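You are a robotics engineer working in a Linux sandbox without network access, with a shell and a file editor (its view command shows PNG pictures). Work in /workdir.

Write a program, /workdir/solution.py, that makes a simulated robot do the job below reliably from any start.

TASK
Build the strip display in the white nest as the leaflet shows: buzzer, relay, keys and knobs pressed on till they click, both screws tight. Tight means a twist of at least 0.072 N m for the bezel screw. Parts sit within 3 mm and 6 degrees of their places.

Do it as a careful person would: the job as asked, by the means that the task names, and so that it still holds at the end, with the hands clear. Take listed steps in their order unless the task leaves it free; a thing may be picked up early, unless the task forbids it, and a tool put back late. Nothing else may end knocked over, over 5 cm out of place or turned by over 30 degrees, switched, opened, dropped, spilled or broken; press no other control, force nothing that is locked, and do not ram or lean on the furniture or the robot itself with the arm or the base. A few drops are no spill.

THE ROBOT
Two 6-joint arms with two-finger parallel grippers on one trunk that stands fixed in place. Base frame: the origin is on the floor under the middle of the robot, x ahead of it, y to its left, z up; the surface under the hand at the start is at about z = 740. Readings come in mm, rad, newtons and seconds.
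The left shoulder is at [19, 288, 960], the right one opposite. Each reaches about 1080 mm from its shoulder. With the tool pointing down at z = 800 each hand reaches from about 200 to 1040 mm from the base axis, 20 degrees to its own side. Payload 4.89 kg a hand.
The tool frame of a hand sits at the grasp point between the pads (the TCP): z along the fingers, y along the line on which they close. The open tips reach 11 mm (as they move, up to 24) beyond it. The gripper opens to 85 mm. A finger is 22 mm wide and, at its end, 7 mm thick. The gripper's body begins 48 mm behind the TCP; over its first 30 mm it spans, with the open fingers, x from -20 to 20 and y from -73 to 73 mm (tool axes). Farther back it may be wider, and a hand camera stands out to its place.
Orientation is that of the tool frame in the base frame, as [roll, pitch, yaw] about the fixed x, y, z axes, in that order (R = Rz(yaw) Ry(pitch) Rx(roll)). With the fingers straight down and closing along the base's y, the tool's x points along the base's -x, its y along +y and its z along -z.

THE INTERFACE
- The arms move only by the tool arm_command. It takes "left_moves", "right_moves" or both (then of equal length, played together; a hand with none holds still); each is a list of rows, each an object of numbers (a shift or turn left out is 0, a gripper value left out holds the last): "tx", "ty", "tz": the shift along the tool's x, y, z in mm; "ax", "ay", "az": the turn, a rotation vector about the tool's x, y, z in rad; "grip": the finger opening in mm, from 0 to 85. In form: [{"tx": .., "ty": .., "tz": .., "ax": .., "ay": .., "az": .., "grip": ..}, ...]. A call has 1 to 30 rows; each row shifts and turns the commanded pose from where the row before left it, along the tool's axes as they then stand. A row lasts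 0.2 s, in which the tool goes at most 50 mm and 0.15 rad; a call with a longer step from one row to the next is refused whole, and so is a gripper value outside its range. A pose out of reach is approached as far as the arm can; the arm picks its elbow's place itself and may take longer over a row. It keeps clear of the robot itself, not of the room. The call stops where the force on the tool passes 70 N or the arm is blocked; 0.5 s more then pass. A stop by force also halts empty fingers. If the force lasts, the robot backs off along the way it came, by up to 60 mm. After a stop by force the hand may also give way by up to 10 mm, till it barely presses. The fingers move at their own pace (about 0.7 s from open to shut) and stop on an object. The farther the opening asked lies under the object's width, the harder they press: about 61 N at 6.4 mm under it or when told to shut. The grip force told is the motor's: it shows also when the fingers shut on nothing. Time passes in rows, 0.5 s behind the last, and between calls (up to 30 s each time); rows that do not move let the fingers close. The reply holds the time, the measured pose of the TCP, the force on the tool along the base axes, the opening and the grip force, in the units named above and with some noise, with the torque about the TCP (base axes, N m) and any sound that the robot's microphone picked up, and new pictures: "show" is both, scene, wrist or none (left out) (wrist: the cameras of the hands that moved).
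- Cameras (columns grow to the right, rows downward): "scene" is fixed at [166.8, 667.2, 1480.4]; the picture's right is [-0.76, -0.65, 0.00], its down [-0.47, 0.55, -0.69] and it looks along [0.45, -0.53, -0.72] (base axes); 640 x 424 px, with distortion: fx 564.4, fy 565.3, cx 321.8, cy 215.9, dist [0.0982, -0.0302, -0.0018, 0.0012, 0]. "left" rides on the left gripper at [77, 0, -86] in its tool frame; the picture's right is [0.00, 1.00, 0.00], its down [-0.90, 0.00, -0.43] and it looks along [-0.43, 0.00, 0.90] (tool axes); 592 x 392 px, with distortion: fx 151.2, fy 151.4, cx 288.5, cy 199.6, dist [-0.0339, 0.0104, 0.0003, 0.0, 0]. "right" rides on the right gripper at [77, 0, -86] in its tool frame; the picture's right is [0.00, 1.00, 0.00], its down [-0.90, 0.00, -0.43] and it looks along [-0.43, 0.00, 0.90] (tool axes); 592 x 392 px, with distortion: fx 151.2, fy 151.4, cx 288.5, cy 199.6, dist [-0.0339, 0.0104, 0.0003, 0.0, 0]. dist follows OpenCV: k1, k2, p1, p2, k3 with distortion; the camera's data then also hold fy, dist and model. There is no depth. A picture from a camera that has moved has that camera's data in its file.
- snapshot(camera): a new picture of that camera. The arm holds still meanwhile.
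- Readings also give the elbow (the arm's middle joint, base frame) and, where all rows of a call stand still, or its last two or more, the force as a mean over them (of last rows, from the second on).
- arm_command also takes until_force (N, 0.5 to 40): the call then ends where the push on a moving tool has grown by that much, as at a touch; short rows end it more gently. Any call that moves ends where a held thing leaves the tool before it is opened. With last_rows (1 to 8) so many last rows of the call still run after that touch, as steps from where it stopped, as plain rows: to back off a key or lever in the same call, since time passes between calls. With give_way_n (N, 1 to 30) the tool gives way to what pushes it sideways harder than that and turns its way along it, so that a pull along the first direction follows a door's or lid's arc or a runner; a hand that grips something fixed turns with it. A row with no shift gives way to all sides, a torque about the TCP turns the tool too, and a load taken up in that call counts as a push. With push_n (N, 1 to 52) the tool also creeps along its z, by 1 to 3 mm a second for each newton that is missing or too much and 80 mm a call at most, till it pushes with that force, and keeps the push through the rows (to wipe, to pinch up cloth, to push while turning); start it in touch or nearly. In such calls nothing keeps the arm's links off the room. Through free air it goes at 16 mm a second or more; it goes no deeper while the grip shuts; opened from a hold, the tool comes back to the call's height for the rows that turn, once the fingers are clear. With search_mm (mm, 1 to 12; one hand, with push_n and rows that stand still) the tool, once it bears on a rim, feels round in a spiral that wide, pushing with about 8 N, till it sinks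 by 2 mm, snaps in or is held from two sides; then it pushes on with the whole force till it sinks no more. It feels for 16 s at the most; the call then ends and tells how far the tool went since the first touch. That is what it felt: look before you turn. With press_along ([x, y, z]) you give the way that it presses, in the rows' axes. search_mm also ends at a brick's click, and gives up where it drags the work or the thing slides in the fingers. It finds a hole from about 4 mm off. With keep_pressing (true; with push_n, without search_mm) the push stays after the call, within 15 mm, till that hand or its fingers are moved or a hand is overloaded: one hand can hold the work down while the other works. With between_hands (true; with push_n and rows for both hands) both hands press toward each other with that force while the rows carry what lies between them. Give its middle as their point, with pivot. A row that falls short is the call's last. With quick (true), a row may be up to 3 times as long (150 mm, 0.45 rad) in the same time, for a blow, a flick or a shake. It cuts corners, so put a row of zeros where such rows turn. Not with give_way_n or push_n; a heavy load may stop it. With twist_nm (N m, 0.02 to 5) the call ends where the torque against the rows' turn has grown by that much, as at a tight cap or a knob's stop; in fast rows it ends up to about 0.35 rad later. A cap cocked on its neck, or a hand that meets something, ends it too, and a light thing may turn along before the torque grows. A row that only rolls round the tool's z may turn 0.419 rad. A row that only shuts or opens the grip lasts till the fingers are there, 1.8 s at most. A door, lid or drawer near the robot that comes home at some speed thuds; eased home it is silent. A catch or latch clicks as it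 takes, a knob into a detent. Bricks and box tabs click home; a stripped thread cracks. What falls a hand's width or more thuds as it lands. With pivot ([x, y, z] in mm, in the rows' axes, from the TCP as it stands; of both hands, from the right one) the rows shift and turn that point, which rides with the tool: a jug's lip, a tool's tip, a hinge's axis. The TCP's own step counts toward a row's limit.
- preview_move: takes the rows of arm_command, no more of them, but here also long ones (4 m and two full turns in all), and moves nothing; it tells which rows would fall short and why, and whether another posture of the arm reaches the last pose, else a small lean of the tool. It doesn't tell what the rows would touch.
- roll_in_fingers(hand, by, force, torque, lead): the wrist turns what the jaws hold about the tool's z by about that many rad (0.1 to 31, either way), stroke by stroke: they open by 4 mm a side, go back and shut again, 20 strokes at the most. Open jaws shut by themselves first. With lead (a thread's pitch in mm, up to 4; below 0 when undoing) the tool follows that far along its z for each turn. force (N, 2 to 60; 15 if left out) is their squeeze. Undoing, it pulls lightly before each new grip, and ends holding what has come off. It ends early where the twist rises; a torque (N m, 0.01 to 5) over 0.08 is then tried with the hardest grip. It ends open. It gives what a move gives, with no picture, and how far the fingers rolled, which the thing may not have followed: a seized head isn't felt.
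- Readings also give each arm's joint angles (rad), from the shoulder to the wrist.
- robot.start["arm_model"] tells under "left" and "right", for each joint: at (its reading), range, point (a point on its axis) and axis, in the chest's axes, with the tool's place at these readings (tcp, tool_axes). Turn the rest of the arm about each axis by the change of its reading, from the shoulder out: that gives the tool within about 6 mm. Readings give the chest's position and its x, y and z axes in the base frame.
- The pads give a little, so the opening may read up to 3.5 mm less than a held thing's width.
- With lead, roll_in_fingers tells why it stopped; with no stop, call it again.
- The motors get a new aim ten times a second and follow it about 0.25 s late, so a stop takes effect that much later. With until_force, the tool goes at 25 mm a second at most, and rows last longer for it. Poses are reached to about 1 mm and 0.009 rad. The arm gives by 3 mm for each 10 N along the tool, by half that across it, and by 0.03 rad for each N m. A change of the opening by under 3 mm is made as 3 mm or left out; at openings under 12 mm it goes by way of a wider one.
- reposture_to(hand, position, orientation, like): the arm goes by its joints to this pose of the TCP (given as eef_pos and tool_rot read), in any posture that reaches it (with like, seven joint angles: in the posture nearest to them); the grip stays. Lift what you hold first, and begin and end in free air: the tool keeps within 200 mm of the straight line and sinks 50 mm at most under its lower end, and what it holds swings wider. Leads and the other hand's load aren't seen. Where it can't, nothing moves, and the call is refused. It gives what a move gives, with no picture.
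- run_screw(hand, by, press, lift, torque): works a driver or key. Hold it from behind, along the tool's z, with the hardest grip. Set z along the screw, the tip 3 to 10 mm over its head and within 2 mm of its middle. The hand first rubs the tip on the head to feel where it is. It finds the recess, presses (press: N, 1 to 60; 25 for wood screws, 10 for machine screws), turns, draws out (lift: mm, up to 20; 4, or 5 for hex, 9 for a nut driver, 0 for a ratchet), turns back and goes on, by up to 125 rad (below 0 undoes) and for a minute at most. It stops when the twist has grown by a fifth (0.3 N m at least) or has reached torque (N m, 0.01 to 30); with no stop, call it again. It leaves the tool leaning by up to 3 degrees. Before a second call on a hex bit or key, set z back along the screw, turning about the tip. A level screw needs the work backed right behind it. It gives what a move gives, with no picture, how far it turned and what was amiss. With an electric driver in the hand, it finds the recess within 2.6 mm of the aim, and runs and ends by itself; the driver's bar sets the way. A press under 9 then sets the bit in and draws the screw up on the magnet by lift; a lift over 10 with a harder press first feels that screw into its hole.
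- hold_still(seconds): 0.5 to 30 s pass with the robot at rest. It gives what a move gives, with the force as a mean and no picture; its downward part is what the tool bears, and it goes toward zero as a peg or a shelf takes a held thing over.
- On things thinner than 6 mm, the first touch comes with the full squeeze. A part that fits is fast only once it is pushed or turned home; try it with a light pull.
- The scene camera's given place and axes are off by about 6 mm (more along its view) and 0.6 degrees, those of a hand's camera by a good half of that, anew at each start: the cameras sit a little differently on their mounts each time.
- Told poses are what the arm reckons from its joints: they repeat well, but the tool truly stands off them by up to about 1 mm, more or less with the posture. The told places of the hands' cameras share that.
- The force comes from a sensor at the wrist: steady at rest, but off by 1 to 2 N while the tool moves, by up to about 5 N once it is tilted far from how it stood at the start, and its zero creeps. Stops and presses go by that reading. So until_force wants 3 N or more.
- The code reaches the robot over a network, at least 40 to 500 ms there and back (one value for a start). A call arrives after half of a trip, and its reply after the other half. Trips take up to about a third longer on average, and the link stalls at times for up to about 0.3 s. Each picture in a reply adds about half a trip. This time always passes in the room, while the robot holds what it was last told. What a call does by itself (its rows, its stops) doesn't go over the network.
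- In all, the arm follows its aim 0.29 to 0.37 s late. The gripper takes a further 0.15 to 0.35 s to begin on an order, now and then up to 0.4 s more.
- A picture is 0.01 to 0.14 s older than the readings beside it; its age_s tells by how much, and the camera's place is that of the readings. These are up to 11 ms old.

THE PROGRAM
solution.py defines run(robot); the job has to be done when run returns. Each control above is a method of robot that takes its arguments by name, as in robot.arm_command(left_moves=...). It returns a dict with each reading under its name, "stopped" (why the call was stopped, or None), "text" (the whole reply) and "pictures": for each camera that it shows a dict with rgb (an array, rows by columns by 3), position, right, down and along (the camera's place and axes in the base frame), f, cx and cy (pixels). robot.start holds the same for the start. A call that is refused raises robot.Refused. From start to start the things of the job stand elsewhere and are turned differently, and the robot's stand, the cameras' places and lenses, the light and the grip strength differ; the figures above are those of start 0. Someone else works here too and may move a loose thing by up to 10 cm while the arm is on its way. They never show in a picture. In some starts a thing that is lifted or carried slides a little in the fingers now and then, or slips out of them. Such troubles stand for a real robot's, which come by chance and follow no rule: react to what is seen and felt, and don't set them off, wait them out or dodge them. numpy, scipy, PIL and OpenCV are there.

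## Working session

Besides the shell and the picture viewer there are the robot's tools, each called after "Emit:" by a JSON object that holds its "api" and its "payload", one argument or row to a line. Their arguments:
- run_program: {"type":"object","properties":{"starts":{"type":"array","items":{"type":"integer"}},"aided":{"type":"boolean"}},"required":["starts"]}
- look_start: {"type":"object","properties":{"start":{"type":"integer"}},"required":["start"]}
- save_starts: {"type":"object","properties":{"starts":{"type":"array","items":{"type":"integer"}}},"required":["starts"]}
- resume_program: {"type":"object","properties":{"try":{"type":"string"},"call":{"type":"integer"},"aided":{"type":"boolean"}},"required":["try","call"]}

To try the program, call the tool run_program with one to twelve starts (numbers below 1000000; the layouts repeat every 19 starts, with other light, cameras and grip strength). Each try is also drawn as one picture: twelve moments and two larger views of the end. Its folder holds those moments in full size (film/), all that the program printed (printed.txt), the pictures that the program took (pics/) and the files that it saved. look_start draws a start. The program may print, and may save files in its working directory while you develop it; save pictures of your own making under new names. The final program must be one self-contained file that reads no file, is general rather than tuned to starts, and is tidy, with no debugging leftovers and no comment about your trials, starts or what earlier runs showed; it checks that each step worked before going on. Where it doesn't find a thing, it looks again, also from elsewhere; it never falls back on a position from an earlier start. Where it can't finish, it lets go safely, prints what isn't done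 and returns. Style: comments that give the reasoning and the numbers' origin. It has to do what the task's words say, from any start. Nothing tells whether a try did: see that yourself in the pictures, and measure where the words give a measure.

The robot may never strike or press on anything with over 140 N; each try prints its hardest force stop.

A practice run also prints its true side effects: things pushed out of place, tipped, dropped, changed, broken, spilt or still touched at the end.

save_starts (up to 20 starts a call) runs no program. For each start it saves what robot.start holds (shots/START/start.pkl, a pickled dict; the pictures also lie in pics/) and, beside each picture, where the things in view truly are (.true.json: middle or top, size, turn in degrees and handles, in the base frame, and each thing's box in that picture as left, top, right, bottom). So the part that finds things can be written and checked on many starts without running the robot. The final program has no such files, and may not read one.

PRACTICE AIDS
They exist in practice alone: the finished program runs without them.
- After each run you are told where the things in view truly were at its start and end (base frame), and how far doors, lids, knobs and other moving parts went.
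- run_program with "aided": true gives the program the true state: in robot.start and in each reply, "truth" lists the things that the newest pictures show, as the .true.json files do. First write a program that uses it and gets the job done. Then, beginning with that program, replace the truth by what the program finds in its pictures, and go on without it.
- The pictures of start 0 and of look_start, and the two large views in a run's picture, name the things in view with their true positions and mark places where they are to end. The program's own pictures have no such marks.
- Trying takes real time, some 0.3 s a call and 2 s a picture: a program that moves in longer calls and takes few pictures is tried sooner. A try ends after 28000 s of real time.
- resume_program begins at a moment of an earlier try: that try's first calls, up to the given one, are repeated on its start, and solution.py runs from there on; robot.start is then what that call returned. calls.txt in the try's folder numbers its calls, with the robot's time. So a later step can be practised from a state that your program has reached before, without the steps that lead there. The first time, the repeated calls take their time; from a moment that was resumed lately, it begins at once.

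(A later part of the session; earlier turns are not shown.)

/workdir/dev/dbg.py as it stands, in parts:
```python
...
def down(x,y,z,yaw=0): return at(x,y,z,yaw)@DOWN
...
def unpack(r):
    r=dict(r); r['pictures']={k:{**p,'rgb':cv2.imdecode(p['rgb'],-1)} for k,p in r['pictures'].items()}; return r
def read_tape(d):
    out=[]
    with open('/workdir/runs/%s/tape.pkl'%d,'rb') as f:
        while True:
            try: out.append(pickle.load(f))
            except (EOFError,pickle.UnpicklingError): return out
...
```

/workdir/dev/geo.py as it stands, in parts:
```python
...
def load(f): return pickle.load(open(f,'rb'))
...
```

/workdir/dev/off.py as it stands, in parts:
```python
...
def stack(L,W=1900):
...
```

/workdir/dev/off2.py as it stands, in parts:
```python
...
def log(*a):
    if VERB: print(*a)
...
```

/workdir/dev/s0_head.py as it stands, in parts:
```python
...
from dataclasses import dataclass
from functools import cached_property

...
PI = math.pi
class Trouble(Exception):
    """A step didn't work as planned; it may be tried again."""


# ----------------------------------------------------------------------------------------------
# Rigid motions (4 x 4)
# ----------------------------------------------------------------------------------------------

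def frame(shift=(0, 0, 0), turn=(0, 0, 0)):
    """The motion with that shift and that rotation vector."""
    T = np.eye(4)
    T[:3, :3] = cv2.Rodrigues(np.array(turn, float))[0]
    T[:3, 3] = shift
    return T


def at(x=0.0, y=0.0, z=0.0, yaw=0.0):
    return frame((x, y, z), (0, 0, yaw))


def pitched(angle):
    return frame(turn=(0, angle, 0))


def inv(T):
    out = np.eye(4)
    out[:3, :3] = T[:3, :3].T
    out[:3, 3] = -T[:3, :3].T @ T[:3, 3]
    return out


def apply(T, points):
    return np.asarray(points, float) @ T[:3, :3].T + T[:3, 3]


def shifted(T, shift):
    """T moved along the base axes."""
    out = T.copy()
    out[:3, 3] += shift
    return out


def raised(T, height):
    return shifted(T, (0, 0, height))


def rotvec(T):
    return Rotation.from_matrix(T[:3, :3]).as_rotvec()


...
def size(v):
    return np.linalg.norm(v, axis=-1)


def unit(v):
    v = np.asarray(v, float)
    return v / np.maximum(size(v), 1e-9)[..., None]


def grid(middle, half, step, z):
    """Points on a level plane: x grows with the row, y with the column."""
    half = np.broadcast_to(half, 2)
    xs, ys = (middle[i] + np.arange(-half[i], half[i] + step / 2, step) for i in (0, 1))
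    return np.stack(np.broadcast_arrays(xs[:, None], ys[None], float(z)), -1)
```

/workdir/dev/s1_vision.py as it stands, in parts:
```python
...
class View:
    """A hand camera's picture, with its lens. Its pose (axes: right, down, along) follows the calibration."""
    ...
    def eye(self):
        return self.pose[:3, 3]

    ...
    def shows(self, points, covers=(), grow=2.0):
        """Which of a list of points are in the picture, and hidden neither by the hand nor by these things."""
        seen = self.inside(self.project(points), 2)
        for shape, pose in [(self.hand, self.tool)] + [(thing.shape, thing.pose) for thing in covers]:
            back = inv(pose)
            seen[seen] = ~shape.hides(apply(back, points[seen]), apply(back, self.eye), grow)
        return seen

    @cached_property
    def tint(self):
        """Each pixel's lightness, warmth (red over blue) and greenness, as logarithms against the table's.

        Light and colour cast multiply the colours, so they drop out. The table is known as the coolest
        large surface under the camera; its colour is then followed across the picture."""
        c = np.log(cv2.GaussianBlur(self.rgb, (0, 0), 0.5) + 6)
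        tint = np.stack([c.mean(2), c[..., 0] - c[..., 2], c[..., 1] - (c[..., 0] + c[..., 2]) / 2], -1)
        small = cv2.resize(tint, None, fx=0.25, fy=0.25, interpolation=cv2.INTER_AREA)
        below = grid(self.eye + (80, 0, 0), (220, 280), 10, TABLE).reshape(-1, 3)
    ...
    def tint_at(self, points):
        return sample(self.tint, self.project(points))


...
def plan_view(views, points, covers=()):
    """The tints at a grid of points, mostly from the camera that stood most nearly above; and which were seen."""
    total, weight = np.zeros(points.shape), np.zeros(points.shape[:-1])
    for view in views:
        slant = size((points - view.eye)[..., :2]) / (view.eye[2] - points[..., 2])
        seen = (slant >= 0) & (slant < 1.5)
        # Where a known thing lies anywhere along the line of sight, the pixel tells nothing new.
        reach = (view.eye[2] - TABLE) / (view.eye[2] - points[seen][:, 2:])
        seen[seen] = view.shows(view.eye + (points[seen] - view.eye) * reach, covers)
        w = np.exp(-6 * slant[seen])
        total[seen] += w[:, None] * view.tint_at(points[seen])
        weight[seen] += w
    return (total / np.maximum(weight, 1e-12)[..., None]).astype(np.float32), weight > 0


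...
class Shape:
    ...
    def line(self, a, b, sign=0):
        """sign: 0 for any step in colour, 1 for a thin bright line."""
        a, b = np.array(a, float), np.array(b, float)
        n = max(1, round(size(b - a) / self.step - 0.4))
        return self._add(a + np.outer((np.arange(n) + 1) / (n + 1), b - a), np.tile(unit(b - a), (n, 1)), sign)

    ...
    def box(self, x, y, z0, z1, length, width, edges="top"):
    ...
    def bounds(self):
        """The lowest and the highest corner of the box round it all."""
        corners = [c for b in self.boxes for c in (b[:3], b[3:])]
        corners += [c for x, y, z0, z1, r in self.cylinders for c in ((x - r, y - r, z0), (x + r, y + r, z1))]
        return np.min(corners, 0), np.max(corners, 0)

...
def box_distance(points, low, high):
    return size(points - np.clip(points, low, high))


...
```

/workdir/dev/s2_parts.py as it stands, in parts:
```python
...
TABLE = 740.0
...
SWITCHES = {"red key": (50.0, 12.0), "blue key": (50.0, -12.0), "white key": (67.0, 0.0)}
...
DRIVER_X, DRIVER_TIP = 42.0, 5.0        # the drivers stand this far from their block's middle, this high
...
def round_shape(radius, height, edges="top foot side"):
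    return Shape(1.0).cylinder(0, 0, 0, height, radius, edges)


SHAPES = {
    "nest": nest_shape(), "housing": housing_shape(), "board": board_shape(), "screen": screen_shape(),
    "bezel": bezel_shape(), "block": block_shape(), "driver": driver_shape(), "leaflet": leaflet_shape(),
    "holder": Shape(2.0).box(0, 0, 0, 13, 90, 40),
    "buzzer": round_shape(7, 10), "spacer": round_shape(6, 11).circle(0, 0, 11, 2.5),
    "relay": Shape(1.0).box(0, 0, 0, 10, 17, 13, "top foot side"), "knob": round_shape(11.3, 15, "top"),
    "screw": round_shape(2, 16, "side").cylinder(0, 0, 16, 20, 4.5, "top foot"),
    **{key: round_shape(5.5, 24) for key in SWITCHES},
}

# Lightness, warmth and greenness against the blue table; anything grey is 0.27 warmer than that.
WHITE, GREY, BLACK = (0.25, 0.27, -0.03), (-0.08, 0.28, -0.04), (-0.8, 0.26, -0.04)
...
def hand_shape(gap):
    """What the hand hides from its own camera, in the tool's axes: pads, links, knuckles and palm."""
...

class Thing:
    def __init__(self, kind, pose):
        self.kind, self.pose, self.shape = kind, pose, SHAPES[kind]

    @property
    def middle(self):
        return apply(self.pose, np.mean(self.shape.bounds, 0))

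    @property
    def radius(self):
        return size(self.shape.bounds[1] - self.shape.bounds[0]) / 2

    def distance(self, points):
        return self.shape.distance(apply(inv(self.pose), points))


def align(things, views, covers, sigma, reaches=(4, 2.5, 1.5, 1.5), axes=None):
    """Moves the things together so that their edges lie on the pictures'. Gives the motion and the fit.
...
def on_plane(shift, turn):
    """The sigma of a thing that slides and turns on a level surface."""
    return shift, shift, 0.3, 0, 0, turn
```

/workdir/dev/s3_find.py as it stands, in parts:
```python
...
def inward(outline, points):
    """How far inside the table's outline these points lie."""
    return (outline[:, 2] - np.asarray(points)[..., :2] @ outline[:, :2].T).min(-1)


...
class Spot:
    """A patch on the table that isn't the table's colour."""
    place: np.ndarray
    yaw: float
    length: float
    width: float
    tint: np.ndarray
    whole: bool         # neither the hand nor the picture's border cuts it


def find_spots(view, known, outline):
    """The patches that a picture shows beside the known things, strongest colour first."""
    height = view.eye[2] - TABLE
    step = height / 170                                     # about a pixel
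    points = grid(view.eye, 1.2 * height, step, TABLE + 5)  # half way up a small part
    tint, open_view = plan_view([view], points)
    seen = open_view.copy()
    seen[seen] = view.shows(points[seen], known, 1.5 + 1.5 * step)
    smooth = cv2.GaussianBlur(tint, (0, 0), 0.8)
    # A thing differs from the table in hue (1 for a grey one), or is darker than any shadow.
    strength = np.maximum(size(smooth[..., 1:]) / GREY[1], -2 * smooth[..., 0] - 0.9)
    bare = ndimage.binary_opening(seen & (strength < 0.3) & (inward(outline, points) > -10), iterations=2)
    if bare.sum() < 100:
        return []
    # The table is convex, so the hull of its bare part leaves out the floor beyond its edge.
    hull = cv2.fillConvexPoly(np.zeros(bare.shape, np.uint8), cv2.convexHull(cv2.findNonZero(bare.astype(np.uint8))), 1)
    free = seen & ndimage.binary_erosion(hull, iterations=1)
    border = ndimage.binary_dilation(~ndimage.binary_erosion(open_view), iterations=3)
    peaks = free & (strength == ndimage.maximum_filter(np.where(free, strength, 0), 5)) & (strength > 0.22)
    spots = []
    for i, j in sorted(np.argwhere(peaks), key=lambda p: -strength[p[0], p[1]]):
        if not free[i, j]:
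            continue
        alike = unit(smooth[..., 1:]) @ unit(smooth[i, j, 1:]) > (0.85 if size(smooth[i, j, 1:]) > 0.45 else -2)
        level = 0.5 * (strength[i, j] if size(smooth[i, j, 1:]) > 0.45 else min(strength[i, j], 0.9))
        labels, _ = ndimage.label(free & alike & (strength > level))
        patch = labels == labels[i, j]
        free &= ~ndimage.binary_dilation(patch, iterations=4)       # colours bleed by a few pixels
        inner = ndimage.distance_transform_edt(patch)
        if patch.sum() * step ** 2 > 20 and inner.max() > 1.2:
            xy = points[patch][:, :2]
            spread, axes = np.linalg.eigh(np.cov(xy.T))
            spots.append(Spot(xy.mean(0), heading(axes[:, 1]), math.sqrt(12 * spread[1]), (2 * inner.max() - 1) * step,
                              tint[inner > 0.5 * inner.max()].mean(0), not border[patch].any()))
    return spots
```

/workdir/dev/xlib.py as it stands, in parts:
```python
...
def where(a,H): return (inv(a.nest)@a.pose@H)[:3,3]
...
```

```bash
cd /workdir && python3 - <<'E'
s=open('dev/s1_vision.py').read()
s=s.replace('''    @cached_property
    def tint(self):''','''    def on_level(self, points, z):
        """Where the lines of sight through these points meet the level z."""
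        return self.eye + (points - self.eye) * (self.eye[2] - z) / (self.eye[2] - points[..., 2:])

    def slant(self, points):
        """The tangent of the angle between the line of sight and the plumb line."""
        return size((points - self.eye)[..., :2]) / np.maximum(self.eye[2] - points[..., 2], 1e-3)

    @cached_property
    def tint(self):''')
s=s.replace('''        slant = size((points - view.eye)[..., :2]) / (view.eye[2] - points[..., 2])
        seen = (slant >= 0) & (slant < 1.5)
        # Where a known thing lies anywhere along the line of sight, the pixel tells nothing new.
        reach = (view.eye[2] - TABLE) / (view.eye[2] - points[seen][:, 2:])
        seen[seen] = view.shows(view.eye + (points[seen] - view.eye) * reach, covers)
''','''        slant = view.slant(points)
        seen = slant < 1.5
        # Where a known thing lies anywhere along the line of sight, the pixel tells nothing new.
        seen[seen] = view.shows(view.on_level(points[seen], TABLE), covers)
''')
open('dev/s1_vision.py','w').write(s)

s=open('dev/s0_head.py').read()
s=s.replace('from functools import cached_property','from functools import cache, cached_property')
s=s.replace('''    """A step didn't work as planned; it may be tried again."""
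''','''    """A step didn't work as planned; it may be tried again."""


class Stuck(Exception):
    """A step can't be done."""
''')
open('dev/s0_head.py','w').write(s)

s=open('dev/s2_parts.py').read()
s=s.replace('''    **{key: round_shape(5.5, 24) for key in SWITCHES},
}
''','''    **{key: round_shape(5.5, 24) for key in SWITCHES}, "lump": round_shape(9, 15),
}

# How a thing lies on its side: its pose over the spot under its middle, with its top toward x. A screw rests on
# head and tip, so its axis rises by 9 degrees; its spot is under the head.
LYING = {
    "screw": at(z=4.7) @ pitched(math.radians(81)) @ at(z=-18),
    **{kind: at(z=SHAPES[kind].bounds[1][0]) @ pitched(PI / 2) @ at(z=-SHAPES[kind].bounds[1][2] / 2)
       for kind in (*SWITCHES, "spacer", "buzzer", "knob", "relay")},
}
''')
s=s.replace('''    def __init__(self, kind, pose):
        self.kind, self.pose, self.shape = kind, pose, SHAPES[kind]
''','''    def __init__(self, kind, pose, seen_from=0.0):
        self.kind, self.pose, self.shape = kind, pose, SHAPES[kind]
        self.seen_from = seen_from      # how far away the camera was that placed it

    @property
    def upright(self):
        return self.pose[2, 2] > 0.7
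''')
s=s.replace('''class Thing:
''','''class Thing:
    """A thing of a known kind, at its pose in the base frame."""

''')
open('dev/s2_parts.py','w').write(s)

s=open('dev/s3_find.py').read()
s=s.replace("view.shows(points[seen], known, 1.5 + 1.5 * step)","view.shows(view.on_level(points[seen], TABLE), known, 1 + 1.5 * step)")
s=s.replace("    whole: bool         # neither the hand nor the picture's border cuts it\n",'''    cut: float          # the share of its rim that borders on something hidden

    @property
    def kind(self):
        """What small part it looks like, if any. The limits lie half way between the parts' tints and sizes."""
        light, warm, green = self.tint
        if self.length > 38 or (green > 0.15 and warm < 0.55):
            return None
        if warm < -0.25:
            return "blue key"
        if warm > 0.55:
            return "red key" if green < -0.27 * warm else "relay" if green > 0.1 * warm else "spacer"
        if self.width > 17.5:
            return "knob"
        if light < -0.5 and self.length < min(19.5, 2 * self.width):
            return "buzzer"
        if light > 0.08 and self.width > 9:
            return "white key"
        return "screw" if warm > 0.05 and self.length < 28 else None

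    @property
    def strange(self):
        """Too large for a small part, and no shadow."""
        return self.length > 38 and self.width > 14 and size(self.tint[1:]) > 0.15
''')
s=s.replace('''    tint, open_view = plan_view([view], points)
    seen = open_view.copy()
''','''    tint, seen = plan_view([view], points)
''')
s=s.replace("    border = ndimage.binary_dilation(~ndimage.binary_erosion(open_view), iterations=3)\n","    border = ~ndimage.binary_erosion(seen)\n")
s=s.replace("tint[inner > 0.5 * inner.max()].mean(0), not border[patch].any()))","tint[inner > 0.5 * inner.max()].mean(0), border[inner == 1].mean()))")
s=s.rstrip()+'''


def place_screw(view, spot, covers, outline):
    """A lying screw's pose near that spot, and how well it fits (0 to 1).

    Its bright steel has no steady edges, so its outline is laid on how much of the table's blue is covered."""
    points = grid(spot, 22, 0.5, TABLE + 3.8).reshape(-1, 3)
    points = points[view.shows(view.on_level(points, TABLE), covers, 1.5) & (inward(outline, points) > 2)]
    tint, xy = view.tint_at(points), points[:, :2]
    blue = np.exp(tint[:, 0]) * (1 - tint[:, 1] / GREY[1])
    covered = np.clip((0.65 - blue) / 0.4, 0, 1)        # a shadow takes a third of the blue at most
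    near = covered * (size(xy - spot[:2]) < 14)
    if near.sum() < 20:
        return at(*spot[:2], TABLE) @ LYING["screw"], 0.0

    def outline_of(values):
        along, across = apply(inv(at(*values[:2], 0, values[2])), points)[:, :2].T
        head, shank = np.maximum(abs(along) - 2.2, abs(across) - 4.4), np.maximum(abs(along + 9) - 9, abs(across) - 2)
        return np.clip(0.5 - np.minimum(head, shank) / 1.2, 0, 1)

    def misfit(values):
        return ((outline_of(values) - covered) ** 2).sum()

    middle = near @ xy / near.sum()
    first = min((np.r_[middle + far * np.array([math.cos(yaw), math.sin(yaw)]), yaw]
                 for yaw in np.arange(0, 2 * PI, 0.2) for far in (2, 5)), key=misfit)
    best = optimize.minimize(misfit, first, method="Nelder-Mead", options={
        "initial_simplex": first + np.vstack([np.zeros(3), np.diag([1, 1, 0.1])]), "xatol": 0.01, "fatol": 0.1}).x
    model, close = outline_of(best), size(xy - best[:2] + 7 * np.array([math.cos(best[2]), math.sin(best[2])])) < 15
    overlap = np.minimum(model, covered)[close].sum() / np.maximum(model, covered)[close].sum()
    return at(*best[:2], TABLE, best[2]) @ LYING["screw"], overlap


def place_again(thing, view, covers, outline):
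    """Lays a thing that rests on the table on a new picture. Gives its pose and how well it fits (0 to 1)."""
    covers = [cover for cover in covers if cover is not thing]
    if thing.kind == "screw":
        return place_screw(view, thing.middle, covers, outline)
    motion, found = align([thing], [view], covers, on_plane(2, 0.1 if thing.radius < 20 else 0.03))
    pose = motion @ thing.pose
    pose[2, 3] = thing.pose[2, 3]
    return pose, found.share * min(1, found.count / 20)


def postures(kind, place, yaw):
    """The ways in which a small part may rest with its middle there, the likelier ones first."""
    yaws = yaw + np.arange(0, PI, PI / 6)
    upright = [at(*place[:2], TABLE, a) for a in (yaws if kind == "relay" else [0])]
    lying = [at(*place[:2], TABLE, a) @ LYING[kind] for a in ([yaw] if kind in (*SWITCHES, "screw") else yaws)]
    return lying if kind == "screw" else lying + upright if kind in SWITCHES else upright + lying


'''
open('dev/s3_find.py','w').write(s)
E
cat > dev/s4_arm.py <<'E'
# ----------------------------------------------------------------------------------------------
# An arm: its joints, its moves, its camera
# ----------------------------------------------------------------------------------------------

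# Fingers straight down, closing along y, the camera on the side of -x.
DOWN = pitched(PI)

# The hand camera in the tool's axes as the robot's description gives it; calibration refines it.
TOLD_MOUNT = np.array([[0, -0.9024, -0.431, 76.8], [1, 0, 0, 0], [0, -0.431, 0.9024, -86.3], [0, 0, 0, 1]])
LINK_RADIUS = 66.0      # the arm's links are 58 mm thick at most; the rest is margin


def box_points(low, high, step):
    """Points all over a box's faces."""
    axes = [np.linspace(a, b, 2 + int((b - a) / step - 0.01)) for a, b in zip(low, high)]
    points = np.stack(np.meshgrid(*axes), -1).reshape(-1, 3)
    return points[((points == low) | (points == high)).any(1)]


@cache
def hand_balls(gap):
    """The hand as points and balls (x, y, z, radius) in the tool's axes: fingers, body, camera, flange."""
    points = np.vstack([box_points(box[:3], box[3:], 7 if box[5] > -20 else 14) for box in hand_shape(gap).boxes])
    balls = [(0, 0, -100, 44), (0, 0, -135, 44), (0, 0, -180, 55), (82, 0, -97, 32), (45, 0, -115, 25)]
    return np.vstack([np.c_[points, np.zeros(len(points))], balls])


def row_between(a, b):
    step = inv(a) @ b
    return dict(zip(("tx", "ty", "tz", "ax", "ay", "az"), map(float, np.r_[step[:3, 3], rotvec(step)])))


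def poses_between(a, b, step=45.0, turn=0.14, extra_roll=0.0):
    """Poses on the straight way from a to b. The tool leans over by the shortest way and rolls about its
    own z; extra_roll (a full turn) sends the roll round the other way."""
    z = (inv(a) @ b)[:3, 2]
    lean = unit(np.cross((0, 0, 1), z)) * math.acos(np.clip(z[2], -1, 1))
    roll = rotvec(inv(a @ frame(turn=lean)) @ b)[2] + extra_roll
    shift = b[:3, 3] - a[:3, 3]
    n = max(1, math.ceil(max(size(shift) / step, math.hypot(size(lean), roll) / turn)))
    return [shifted(a @ frame(turn=lean * k / n) @ at(yaw=roll * k / n), shift * k / n) for k in range(1, n + 1)]


class Arm:
    """All poses here are in a frame that both arms share: the told ones less this arm's offset."""

    def __init__(self, robot, side):
        self.robot, self.side = robot, side
        self.mount, self.offset = TOLD_MOUNT.copy(), np.zeros(3)
        self.load = self.hold = None        # the thing in the fingers, and its pose in the tool's axes
        self.home = at(430, 420 if side == "left" else -420, 1045) @ DOWN
        model = robot.start["arm_model"][side]
        points, pitch, along = np.array(model["point"]), unit(model["axis"][1]), unit(model["tool_axes"][2])
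        self.shoulder = points[0] + robot.start["chest position"]
        self.upper, self.fore = size(np.cross(points[3] - points[1], pitch)), size(points[4] - points[3])
        self.wrist = (points[4] - points[5]) @ pitch, size(np.cross(points[5] - model["tcp"], along))
        self.hand_length = (model["tcp"] - points[5]) @ along
        self.aside = (points[5] - points[0]) @ pitch
        self.take(robot.start)
        self.aim = self.pose        # the commanded pose, from which the next row starts

    def posture(self, poses):
        """For an array of tool poses, with the elbow up: whether each is reached with ease, points along the
        links, and the last joint's angle."""
        along = poses[:, :3, 2]
        centre = poses[:, :3, 3] - self.hand_length * along
        x, y = (centre - self.shoulder)[:, :2].T
        swing = np.arctan2(y, x) - np.arcsin(np.clip(self.aside / np.hypot(x, y), -1, 1))
        out, pitch = np.c_[np.cos(swing), np.sin(swing), 0 * x], np.c_[-np.sin(swing), np.cos(swing), 0 * x]
        tilt = np.cross(along, pitch)
        second = centre - self.wrist[1] * unit(tilt)
        first = second + self.wrist[0] * pitch
        far, high = ((first - self.shoulder) * out).sum(1), first[:, 2] - self.shoulder[2]
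        cosine = (far ** 2 + high ** 2 - self.upper ** 2 - self.fore ** 2) / (2 * self.upper * self.fore)
        bend = np.arccos(np.clip(cosine, -1, 1))
        rise = np.arctan2(high, far) - np.arctan2(self.upper * np.sin(bend), self.fore + self.upper * np.cos(bend))
        fore = out * np.cos(rise)[:, None] + np.outer(np.sin(rise), (0, 0, 1))
        links = [centre, second, (first + second) / 2] + [first - k * self.fore * fore for k in np.linspace(0, 1, 8)]
        roll = np.arctan2((np.cross(tilt, poses[:, :3, 0]) * along).sum(1), -(tilt * poses[:, :3, 0]).sum(1))
        # Clear of the stretched and the folded elbow, the straight wrist and the last joint's stops (3.05).
        easy = (bend > 0.25) & (bend < 2.7) & (far > 100) & (size(tilt) > 0.35) & (abs(roll) < 2.95)
        return easy, np.stack(links, 1), roll

    @property
    def pose(self):
        return shifted(self.told, -self.offset)

    def take(self, reply):
        """Keeps what a reply reads for this arm."""
        self.reply, self.gap = reply, reply[self.side + "_finger_gap"]
        self.force, self.moment = (np.array(reply[self.side + name]) for name in ("_wrist_force", "_moment"))
        self.told = frame(reply[self.side + "_eef_pos"],
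                          Rotation.from_euler("xyz", reply[self.side + "_tool_rot"]).as_rotvec())
        picture = reply["pictures"].get(self.side)
        if picture is not None:
            # The picture tells its axes with a digit more than the tool's angles have.
            axes = np.array([picture["right"], picture["down"], picture["along"]], float).T
            self.told[:3, :3] = Rotation.from_matrix(axes @ TOLD_MOUNT[:3, :3].T).as_matrix()
            self.view = View(picture, self, self.told, self.gap)
        if self.load:
            self.load.pose = self.pose @ self.hold

    def follow(self, poses, grip=None, look=False, **options):
        """Sends the tool through these poses, a row each. Gives whether a touch ended that early."""
        poses = list(poses) + ([poses[-1]] if look else [])     # a picture is up to 0.14 s old: rest a row
        while poses:
            now, poses = poses[:30], poses[30:]
            rows = [row_between(a, b) for a, b in zip([self.aim] + now, now)]
            if grip is not None:
                rows[0]["grip"], grip = float(np.clip(grip, 0, 85)), None
            show = {"show": "wrist"} if look and not poses else {}
            far = size(now[-1][:3, 3] - self.aim[:3, 3]) > 15
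            self.take(self.robot.arm_command(**{self.side + "_moves": rows}, **options, **show))
            self.aim, stop = now[-1].copy(), self.reply["stopped"]
            miss, turn = self.pose[:3, 3] - self.aim[:3, 3], rotvec(self.pose @ inv(self.aim))
            if stop or "push_n" in options or (not options and (size(miss) > 8 or size(turn) > 0.05)):
                self.resume()
                if stop and "left the tool" in stop:
                    raise Trouble("a part has left the fingers")
                if not options:
                    raise Trouble(stop or "the arm fell short of its aim")
                return bool(stop)
            if far and not options:
                # The arm stands within a step of its aim, on either side: lean the book-keeping toward it.
                self.aim[:3, 3] += 0.25 * miss
                self.aim[:3, :3] = (frame(turn=0.25 * turn) @ self.aim)[:3, :3]
        return False

    def resume(self):
        """After the robot has chosen its own end pose, the next row starts from there."""
        if size(rotvec(self.pose @ inv(self.aim))) > 0.012:
            self.aim = self.pose
        self.aim[:3, 3] = self.pose[:3, 3]

    def move(self, goal, step=45.0, **options):
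        return self.follow(poses_between(self.aim, goal, step), **options)

    def rise(self, height, step=45.0, **options):
        return self.move(raised(self.aim, height), step, **options)

    def feel_down(self, depth, force=6.0):
        """Goes down at 6 mm a second, by that much or till it touches. Gives whether it did."""
        before = self.force[2]
        # The sensor's noise sets a stop off below 5 N. A touch in the last rows comes too late to stop them.
        return self.rise(-depth, 1.2, until_force=force) or self.force[2] - before > 3

    def rest(self, rows=1, **options):
        return self.follow([self.aim] * rows, **options)

    def push(self, force, rows=5, **options):
        """Pushes straight down with that force. Gives whether something snapped."""
        self.rest(rows, push_n=force, press_along=[-float(v) for v in self.aim[2, :3]], **options)
        return any(word in str(self.reply.get("heard", "")) for word in ("snap", "click"))


E
cat > dev/s5_room.py <<'E'
# ----------------------------------------------------------------------------------------------
# The room: what stands where, and ways through it
# ----------------------------------------------------------------------------------------------

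ROOMY = 30.0        # a clearance counts up to this


class Room:
    def __init__(self, arms):
        self.arms, self.outline = arms, None
        self.large, self.small, self.built = [], [], []     # built: the nest and what is in it

    @property
    def things(self):
        return self.large + self.small + self.built + [arm.load for arm in self.arms if arm.load]

    def get(self, kind):
        return next((thing for thing in self.built + self.large if thing.kind == kind), None)

    def forget(self, thing):
        for group in (self.large, self.small, self.built):
            if thing in group:
                group.remove(thing)

    def add(self, thing):
        """Notes a thing as resting on the table."""
        (self.small if thing.radius < 20 else self.large).append(thing)
        if thing.kind == "block" and not any(other.kind == "driver" for other in self.things):
            self.large.append(Thing("driver", thing.pose @ at(-DRIVER_X, 0, DRIVER_TIP)))

    def find_large(self, kind, views, **area):
        """Notes a large thing anew from these pictures; gives it, or None where they don't show it."""
        for old in [thing for thing in self.large if thing.kind == kind or (kind, thing.kind) == ("block", "driver")]:
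            self.forget(old)
        thing = find_large(kind, views, self.things, self.outline, **area)
        if thing:
            self.add(thing)
        return thing

    def see(self, view):
        """Brings the small things that the picture shows up to date. Gives the places of strange patches."""
        solid = [thing for thing in self.things if thing not in self.small]
        spots = [spot for spot in find_spots(view, solid, self.outline) if view.slant(np.r_[spot.place, TABLE]) < 1.1]
        for thing in list(self.small):
            rim = np.r_[thing.middle[:2], TABLE] + [(9, 0, 0), (-9, 0, 0), (0, 9, 0), (0, -9, 0)]
            # A screw's shank is under two pixels wide from farther than 300 mm.
            plain = (size(thing.middle - view.eye) < (300 if thing.kind == "screw" else 600) and view.slant(rim).max() < 1
                     and view.shows(rim, [other for other in self.things if other is not thing]).all())
            if plain and not any(size(spot.place - thing.middle[:2]) < 14 for spot in spots):
                self.small.remove(thing)
        fresh = []
        for spot in spots:
            if spot.kind is None or any(size(spot.place - other.middle[:2]) < other.radius + 2 for other in fresh):
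                continue
            distance = size(np.r_[spot.place, TABLE] - view.eye) * (3 if spot.cut > 0.1 else 1)
            old = [other for other in self.small if size(spot.place - other.middle[:2]) < 14 and other not in fresh]
            if any(distance > 1.4 * other.seen_from for other in old):
                fresh += old        # a better picture has placed it
                continue
            poses = postures(spot.kind, spot.place, spot.yaw)
            standing = spot.kind in SWITCHES and spot.length < 18
            fresh.append(Thing(spot.kind, poses[-1 if standing else 0], distance))
            self.small = [other for other in self.small if other not in old] + fresh[-1:]
        log("   see", [(s.kind, *s.place.round().tolist(), round(s.length), round(s.width)) for s in spots if s.kind or s.strange])
        return [spot.place for spot in spots if spot.strange]

    def clearance(self, arm, poses, gap, skip=(), travel=False):
        """For each tool pose, how far hand and arm stay from everything; -1 where the pose is out of reach.

        In travel the load counts too, and the finger tips have to keep off the table like all the rest."""
        poses, balls = np.array(poses), hand_balls(round(gap))
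        easy, links, _ = arm.posture(poses)
        least = np.where(easy, ROOMY, -1.0)
        poses, links = poses[easy], links[easy]
        if travel and arm.load:
            points = apply(arm.hold, box_points(*arm.load.shape.bounds, 10))
            balls = np.vstack([balls, np.c_[points, np.zeros(len(points))]])
        centres = np.concatenate([balls[:, :3] @ poses[:, :3, :3].transpose(0, 2, 1) + poses[:, None, :3, 3], links], 1)
        radii = np.r_[balls[:, 3], np.full(links.shape[1], LINK_RADIUS)]
        tips = np.r_[balls[:, 2] > -5, np.zeros(links.shape[1], bool)] & (not travel)
        room = np.where(tips, ROOMY, centres[..., 2] - radii - TABLE - (8 if travel else 0))
        # A wall rises behind the table, and the robot's own plate ends at x = 197, z = 800.
        room = np.minimum(room, self.outline[:, 2][self.outline[:, 0].argmax()] - centres[..., 0] - radii)
        room = np.minimum(room, np.maximum(centres[..., 0] - 200, centres[..., 2] - 805) - radii)
        other = self.arms[1 - self.arms.index(arm)]
        theirs = np.vstack([other.posture(other.pose[None])[1][0], apply(other.pose, [(0, 0, -40), (40, 0, -130)])])
        big = radii > 0
        room[:, big] = np.minimum(room[:, big], size(centres[:, big, None] - theirs).min(2) - radii[big] - 100)
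        for thing in self.large + self.small + self.built:
            if thing in skip:
                continue
            corners = apply(thing.pose, box_points(*thing.shape.bounds, 1000))
            rows = np.flatnonzero(box_distance(poses[:, :3, 3], corners.min(0), corners.max(0))
                                  < (900 if corners[:, 2].max() > TABLE + 60 else 330))
            i, j = np.nonzero(centres[rows, :, 2] - radii < corners[:, 2].max() + ROOMY)
            i = rows[i]
            close = box_distance(centres[i, j], corners.min(0), corners.max(0)) - radii[j] < ROOMY
            i, j = i[close], j[close]
            room[i, j] = np.minimum(room[i, j], thing.distance(centres[i, j]) - radii[j])
        least[easy] = np.minimum(room.min(1, initial=ROOMY), ROOMY)
        return least

    def route(self, arm, goal, gap, skip=()):
        """Tool poses that lead to the goal: straight up, across as low as is clear, straight down. Or None."""
        start, gaps = arm.aim, {round(gap), round(arm.gap)}
        for floor in (45, 60, 75, 90, 110, 135, 170, 210, 250, 290, 330):
            corners = [raised(pose, max(0, TABLE + floor - pose[2, 3])) for pose in (start, goal)]
            for extra in (0, 2 * PI, -2 * PI):
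                across = np.array([corners[0]] + poses_between(*corners, 15, 0.047, extra))
                if abs(np.diff(arm.posture(across)[2])).max() > 1:
                    continue        # the last joint would pass its stop
                if min(self.clearance(arm, across, g, skip, True).min() for g in gaps) < 12:
                    continue
                legs = [poses_between(start, corners[0], 30), poses_between(corners[1], goal, 30)]
                if self.clearance(arm, legs[1], gap, skip).min() <= 0:
                    continue
                # The arm follows a third of a second late: a row of rest at each corner keeps it from cutting them.
                return (legs[0] + corners[:1] if corners[0][2, 3] > start[2, 3] else []) \
                    + poses_between(*corners, extra_roll=extra) \
                    + (corners[1:] + legs[1] if corners[1][2, 3] > goal[2, 3] else [])
        return None

    def free_spots(self, near, reach):
        """Places on the table with that much room round them, those nearest to a point first."""
        points = grid((600, 0), (400, 480), 20, TABLE + 1).reshape(-1, 3)
        room = inward(self.outline, points)
        for thing in self.large + self.small + self.built:
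            # The hand is wider than its fingers, so tall things take more room.
            room = np.minimum(room, thing.distance(points) - (60 if thing.middle[2] > TABLE + 40 else 0))
        points, room = points[room > reach], room[room > reach]
        return points[np.argsort(size(points[:, :2] - near[:2]) - 3 * np.minimum(room, reach + 30))][:, :2]


E
cat > tmp/t5.py <<'E'
exec(open('/workdir/dev/off2.py').read())
T=read_tape('015_start0')
class R: start=unpack(T[0][2])
A={s:Arm(R,s) for s in ('left','right')}
print({k:v for k,v in A['left'].__dict__.items() if k in('shoulder','upper','fore','wrist','hand_length','aside')},len(hand_balls(20)))
E=[]
for e in T[1:]:
    if isinstance(e[2],str): continue
    for s,a in A.items():
        a.take({**e[2],'pictures':{}}); ok,l,r=a.posture(a.pose[None]); q=e[2][s+'_joint angles']
        E.append([ok[0],size(l[0,-1]-e[2][s+'_elbow']),r[0]-q[6]*(1 if s=='left' else -1),q[3]])
E=np.array(E); print(E.min(0),E.max(0))
E
python3 tmp/t5.py
```

```text
{'shoulder': array([ 59.9, 420. , 960.1]), 'upper': np.float64(424.9799242589737), 'fore': np.float64(392.0497544955232), 'wrist': (np.float64(127.0174790655468), np.float64(99.95506795913127)), 'hand_length': np.float64(242.04457107996745), 'aside': np.float64(-134.0017552295544)} 739
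[ 1.    0.16 -0.    0.52] [1.   1.06 0.   2.3 ]
```

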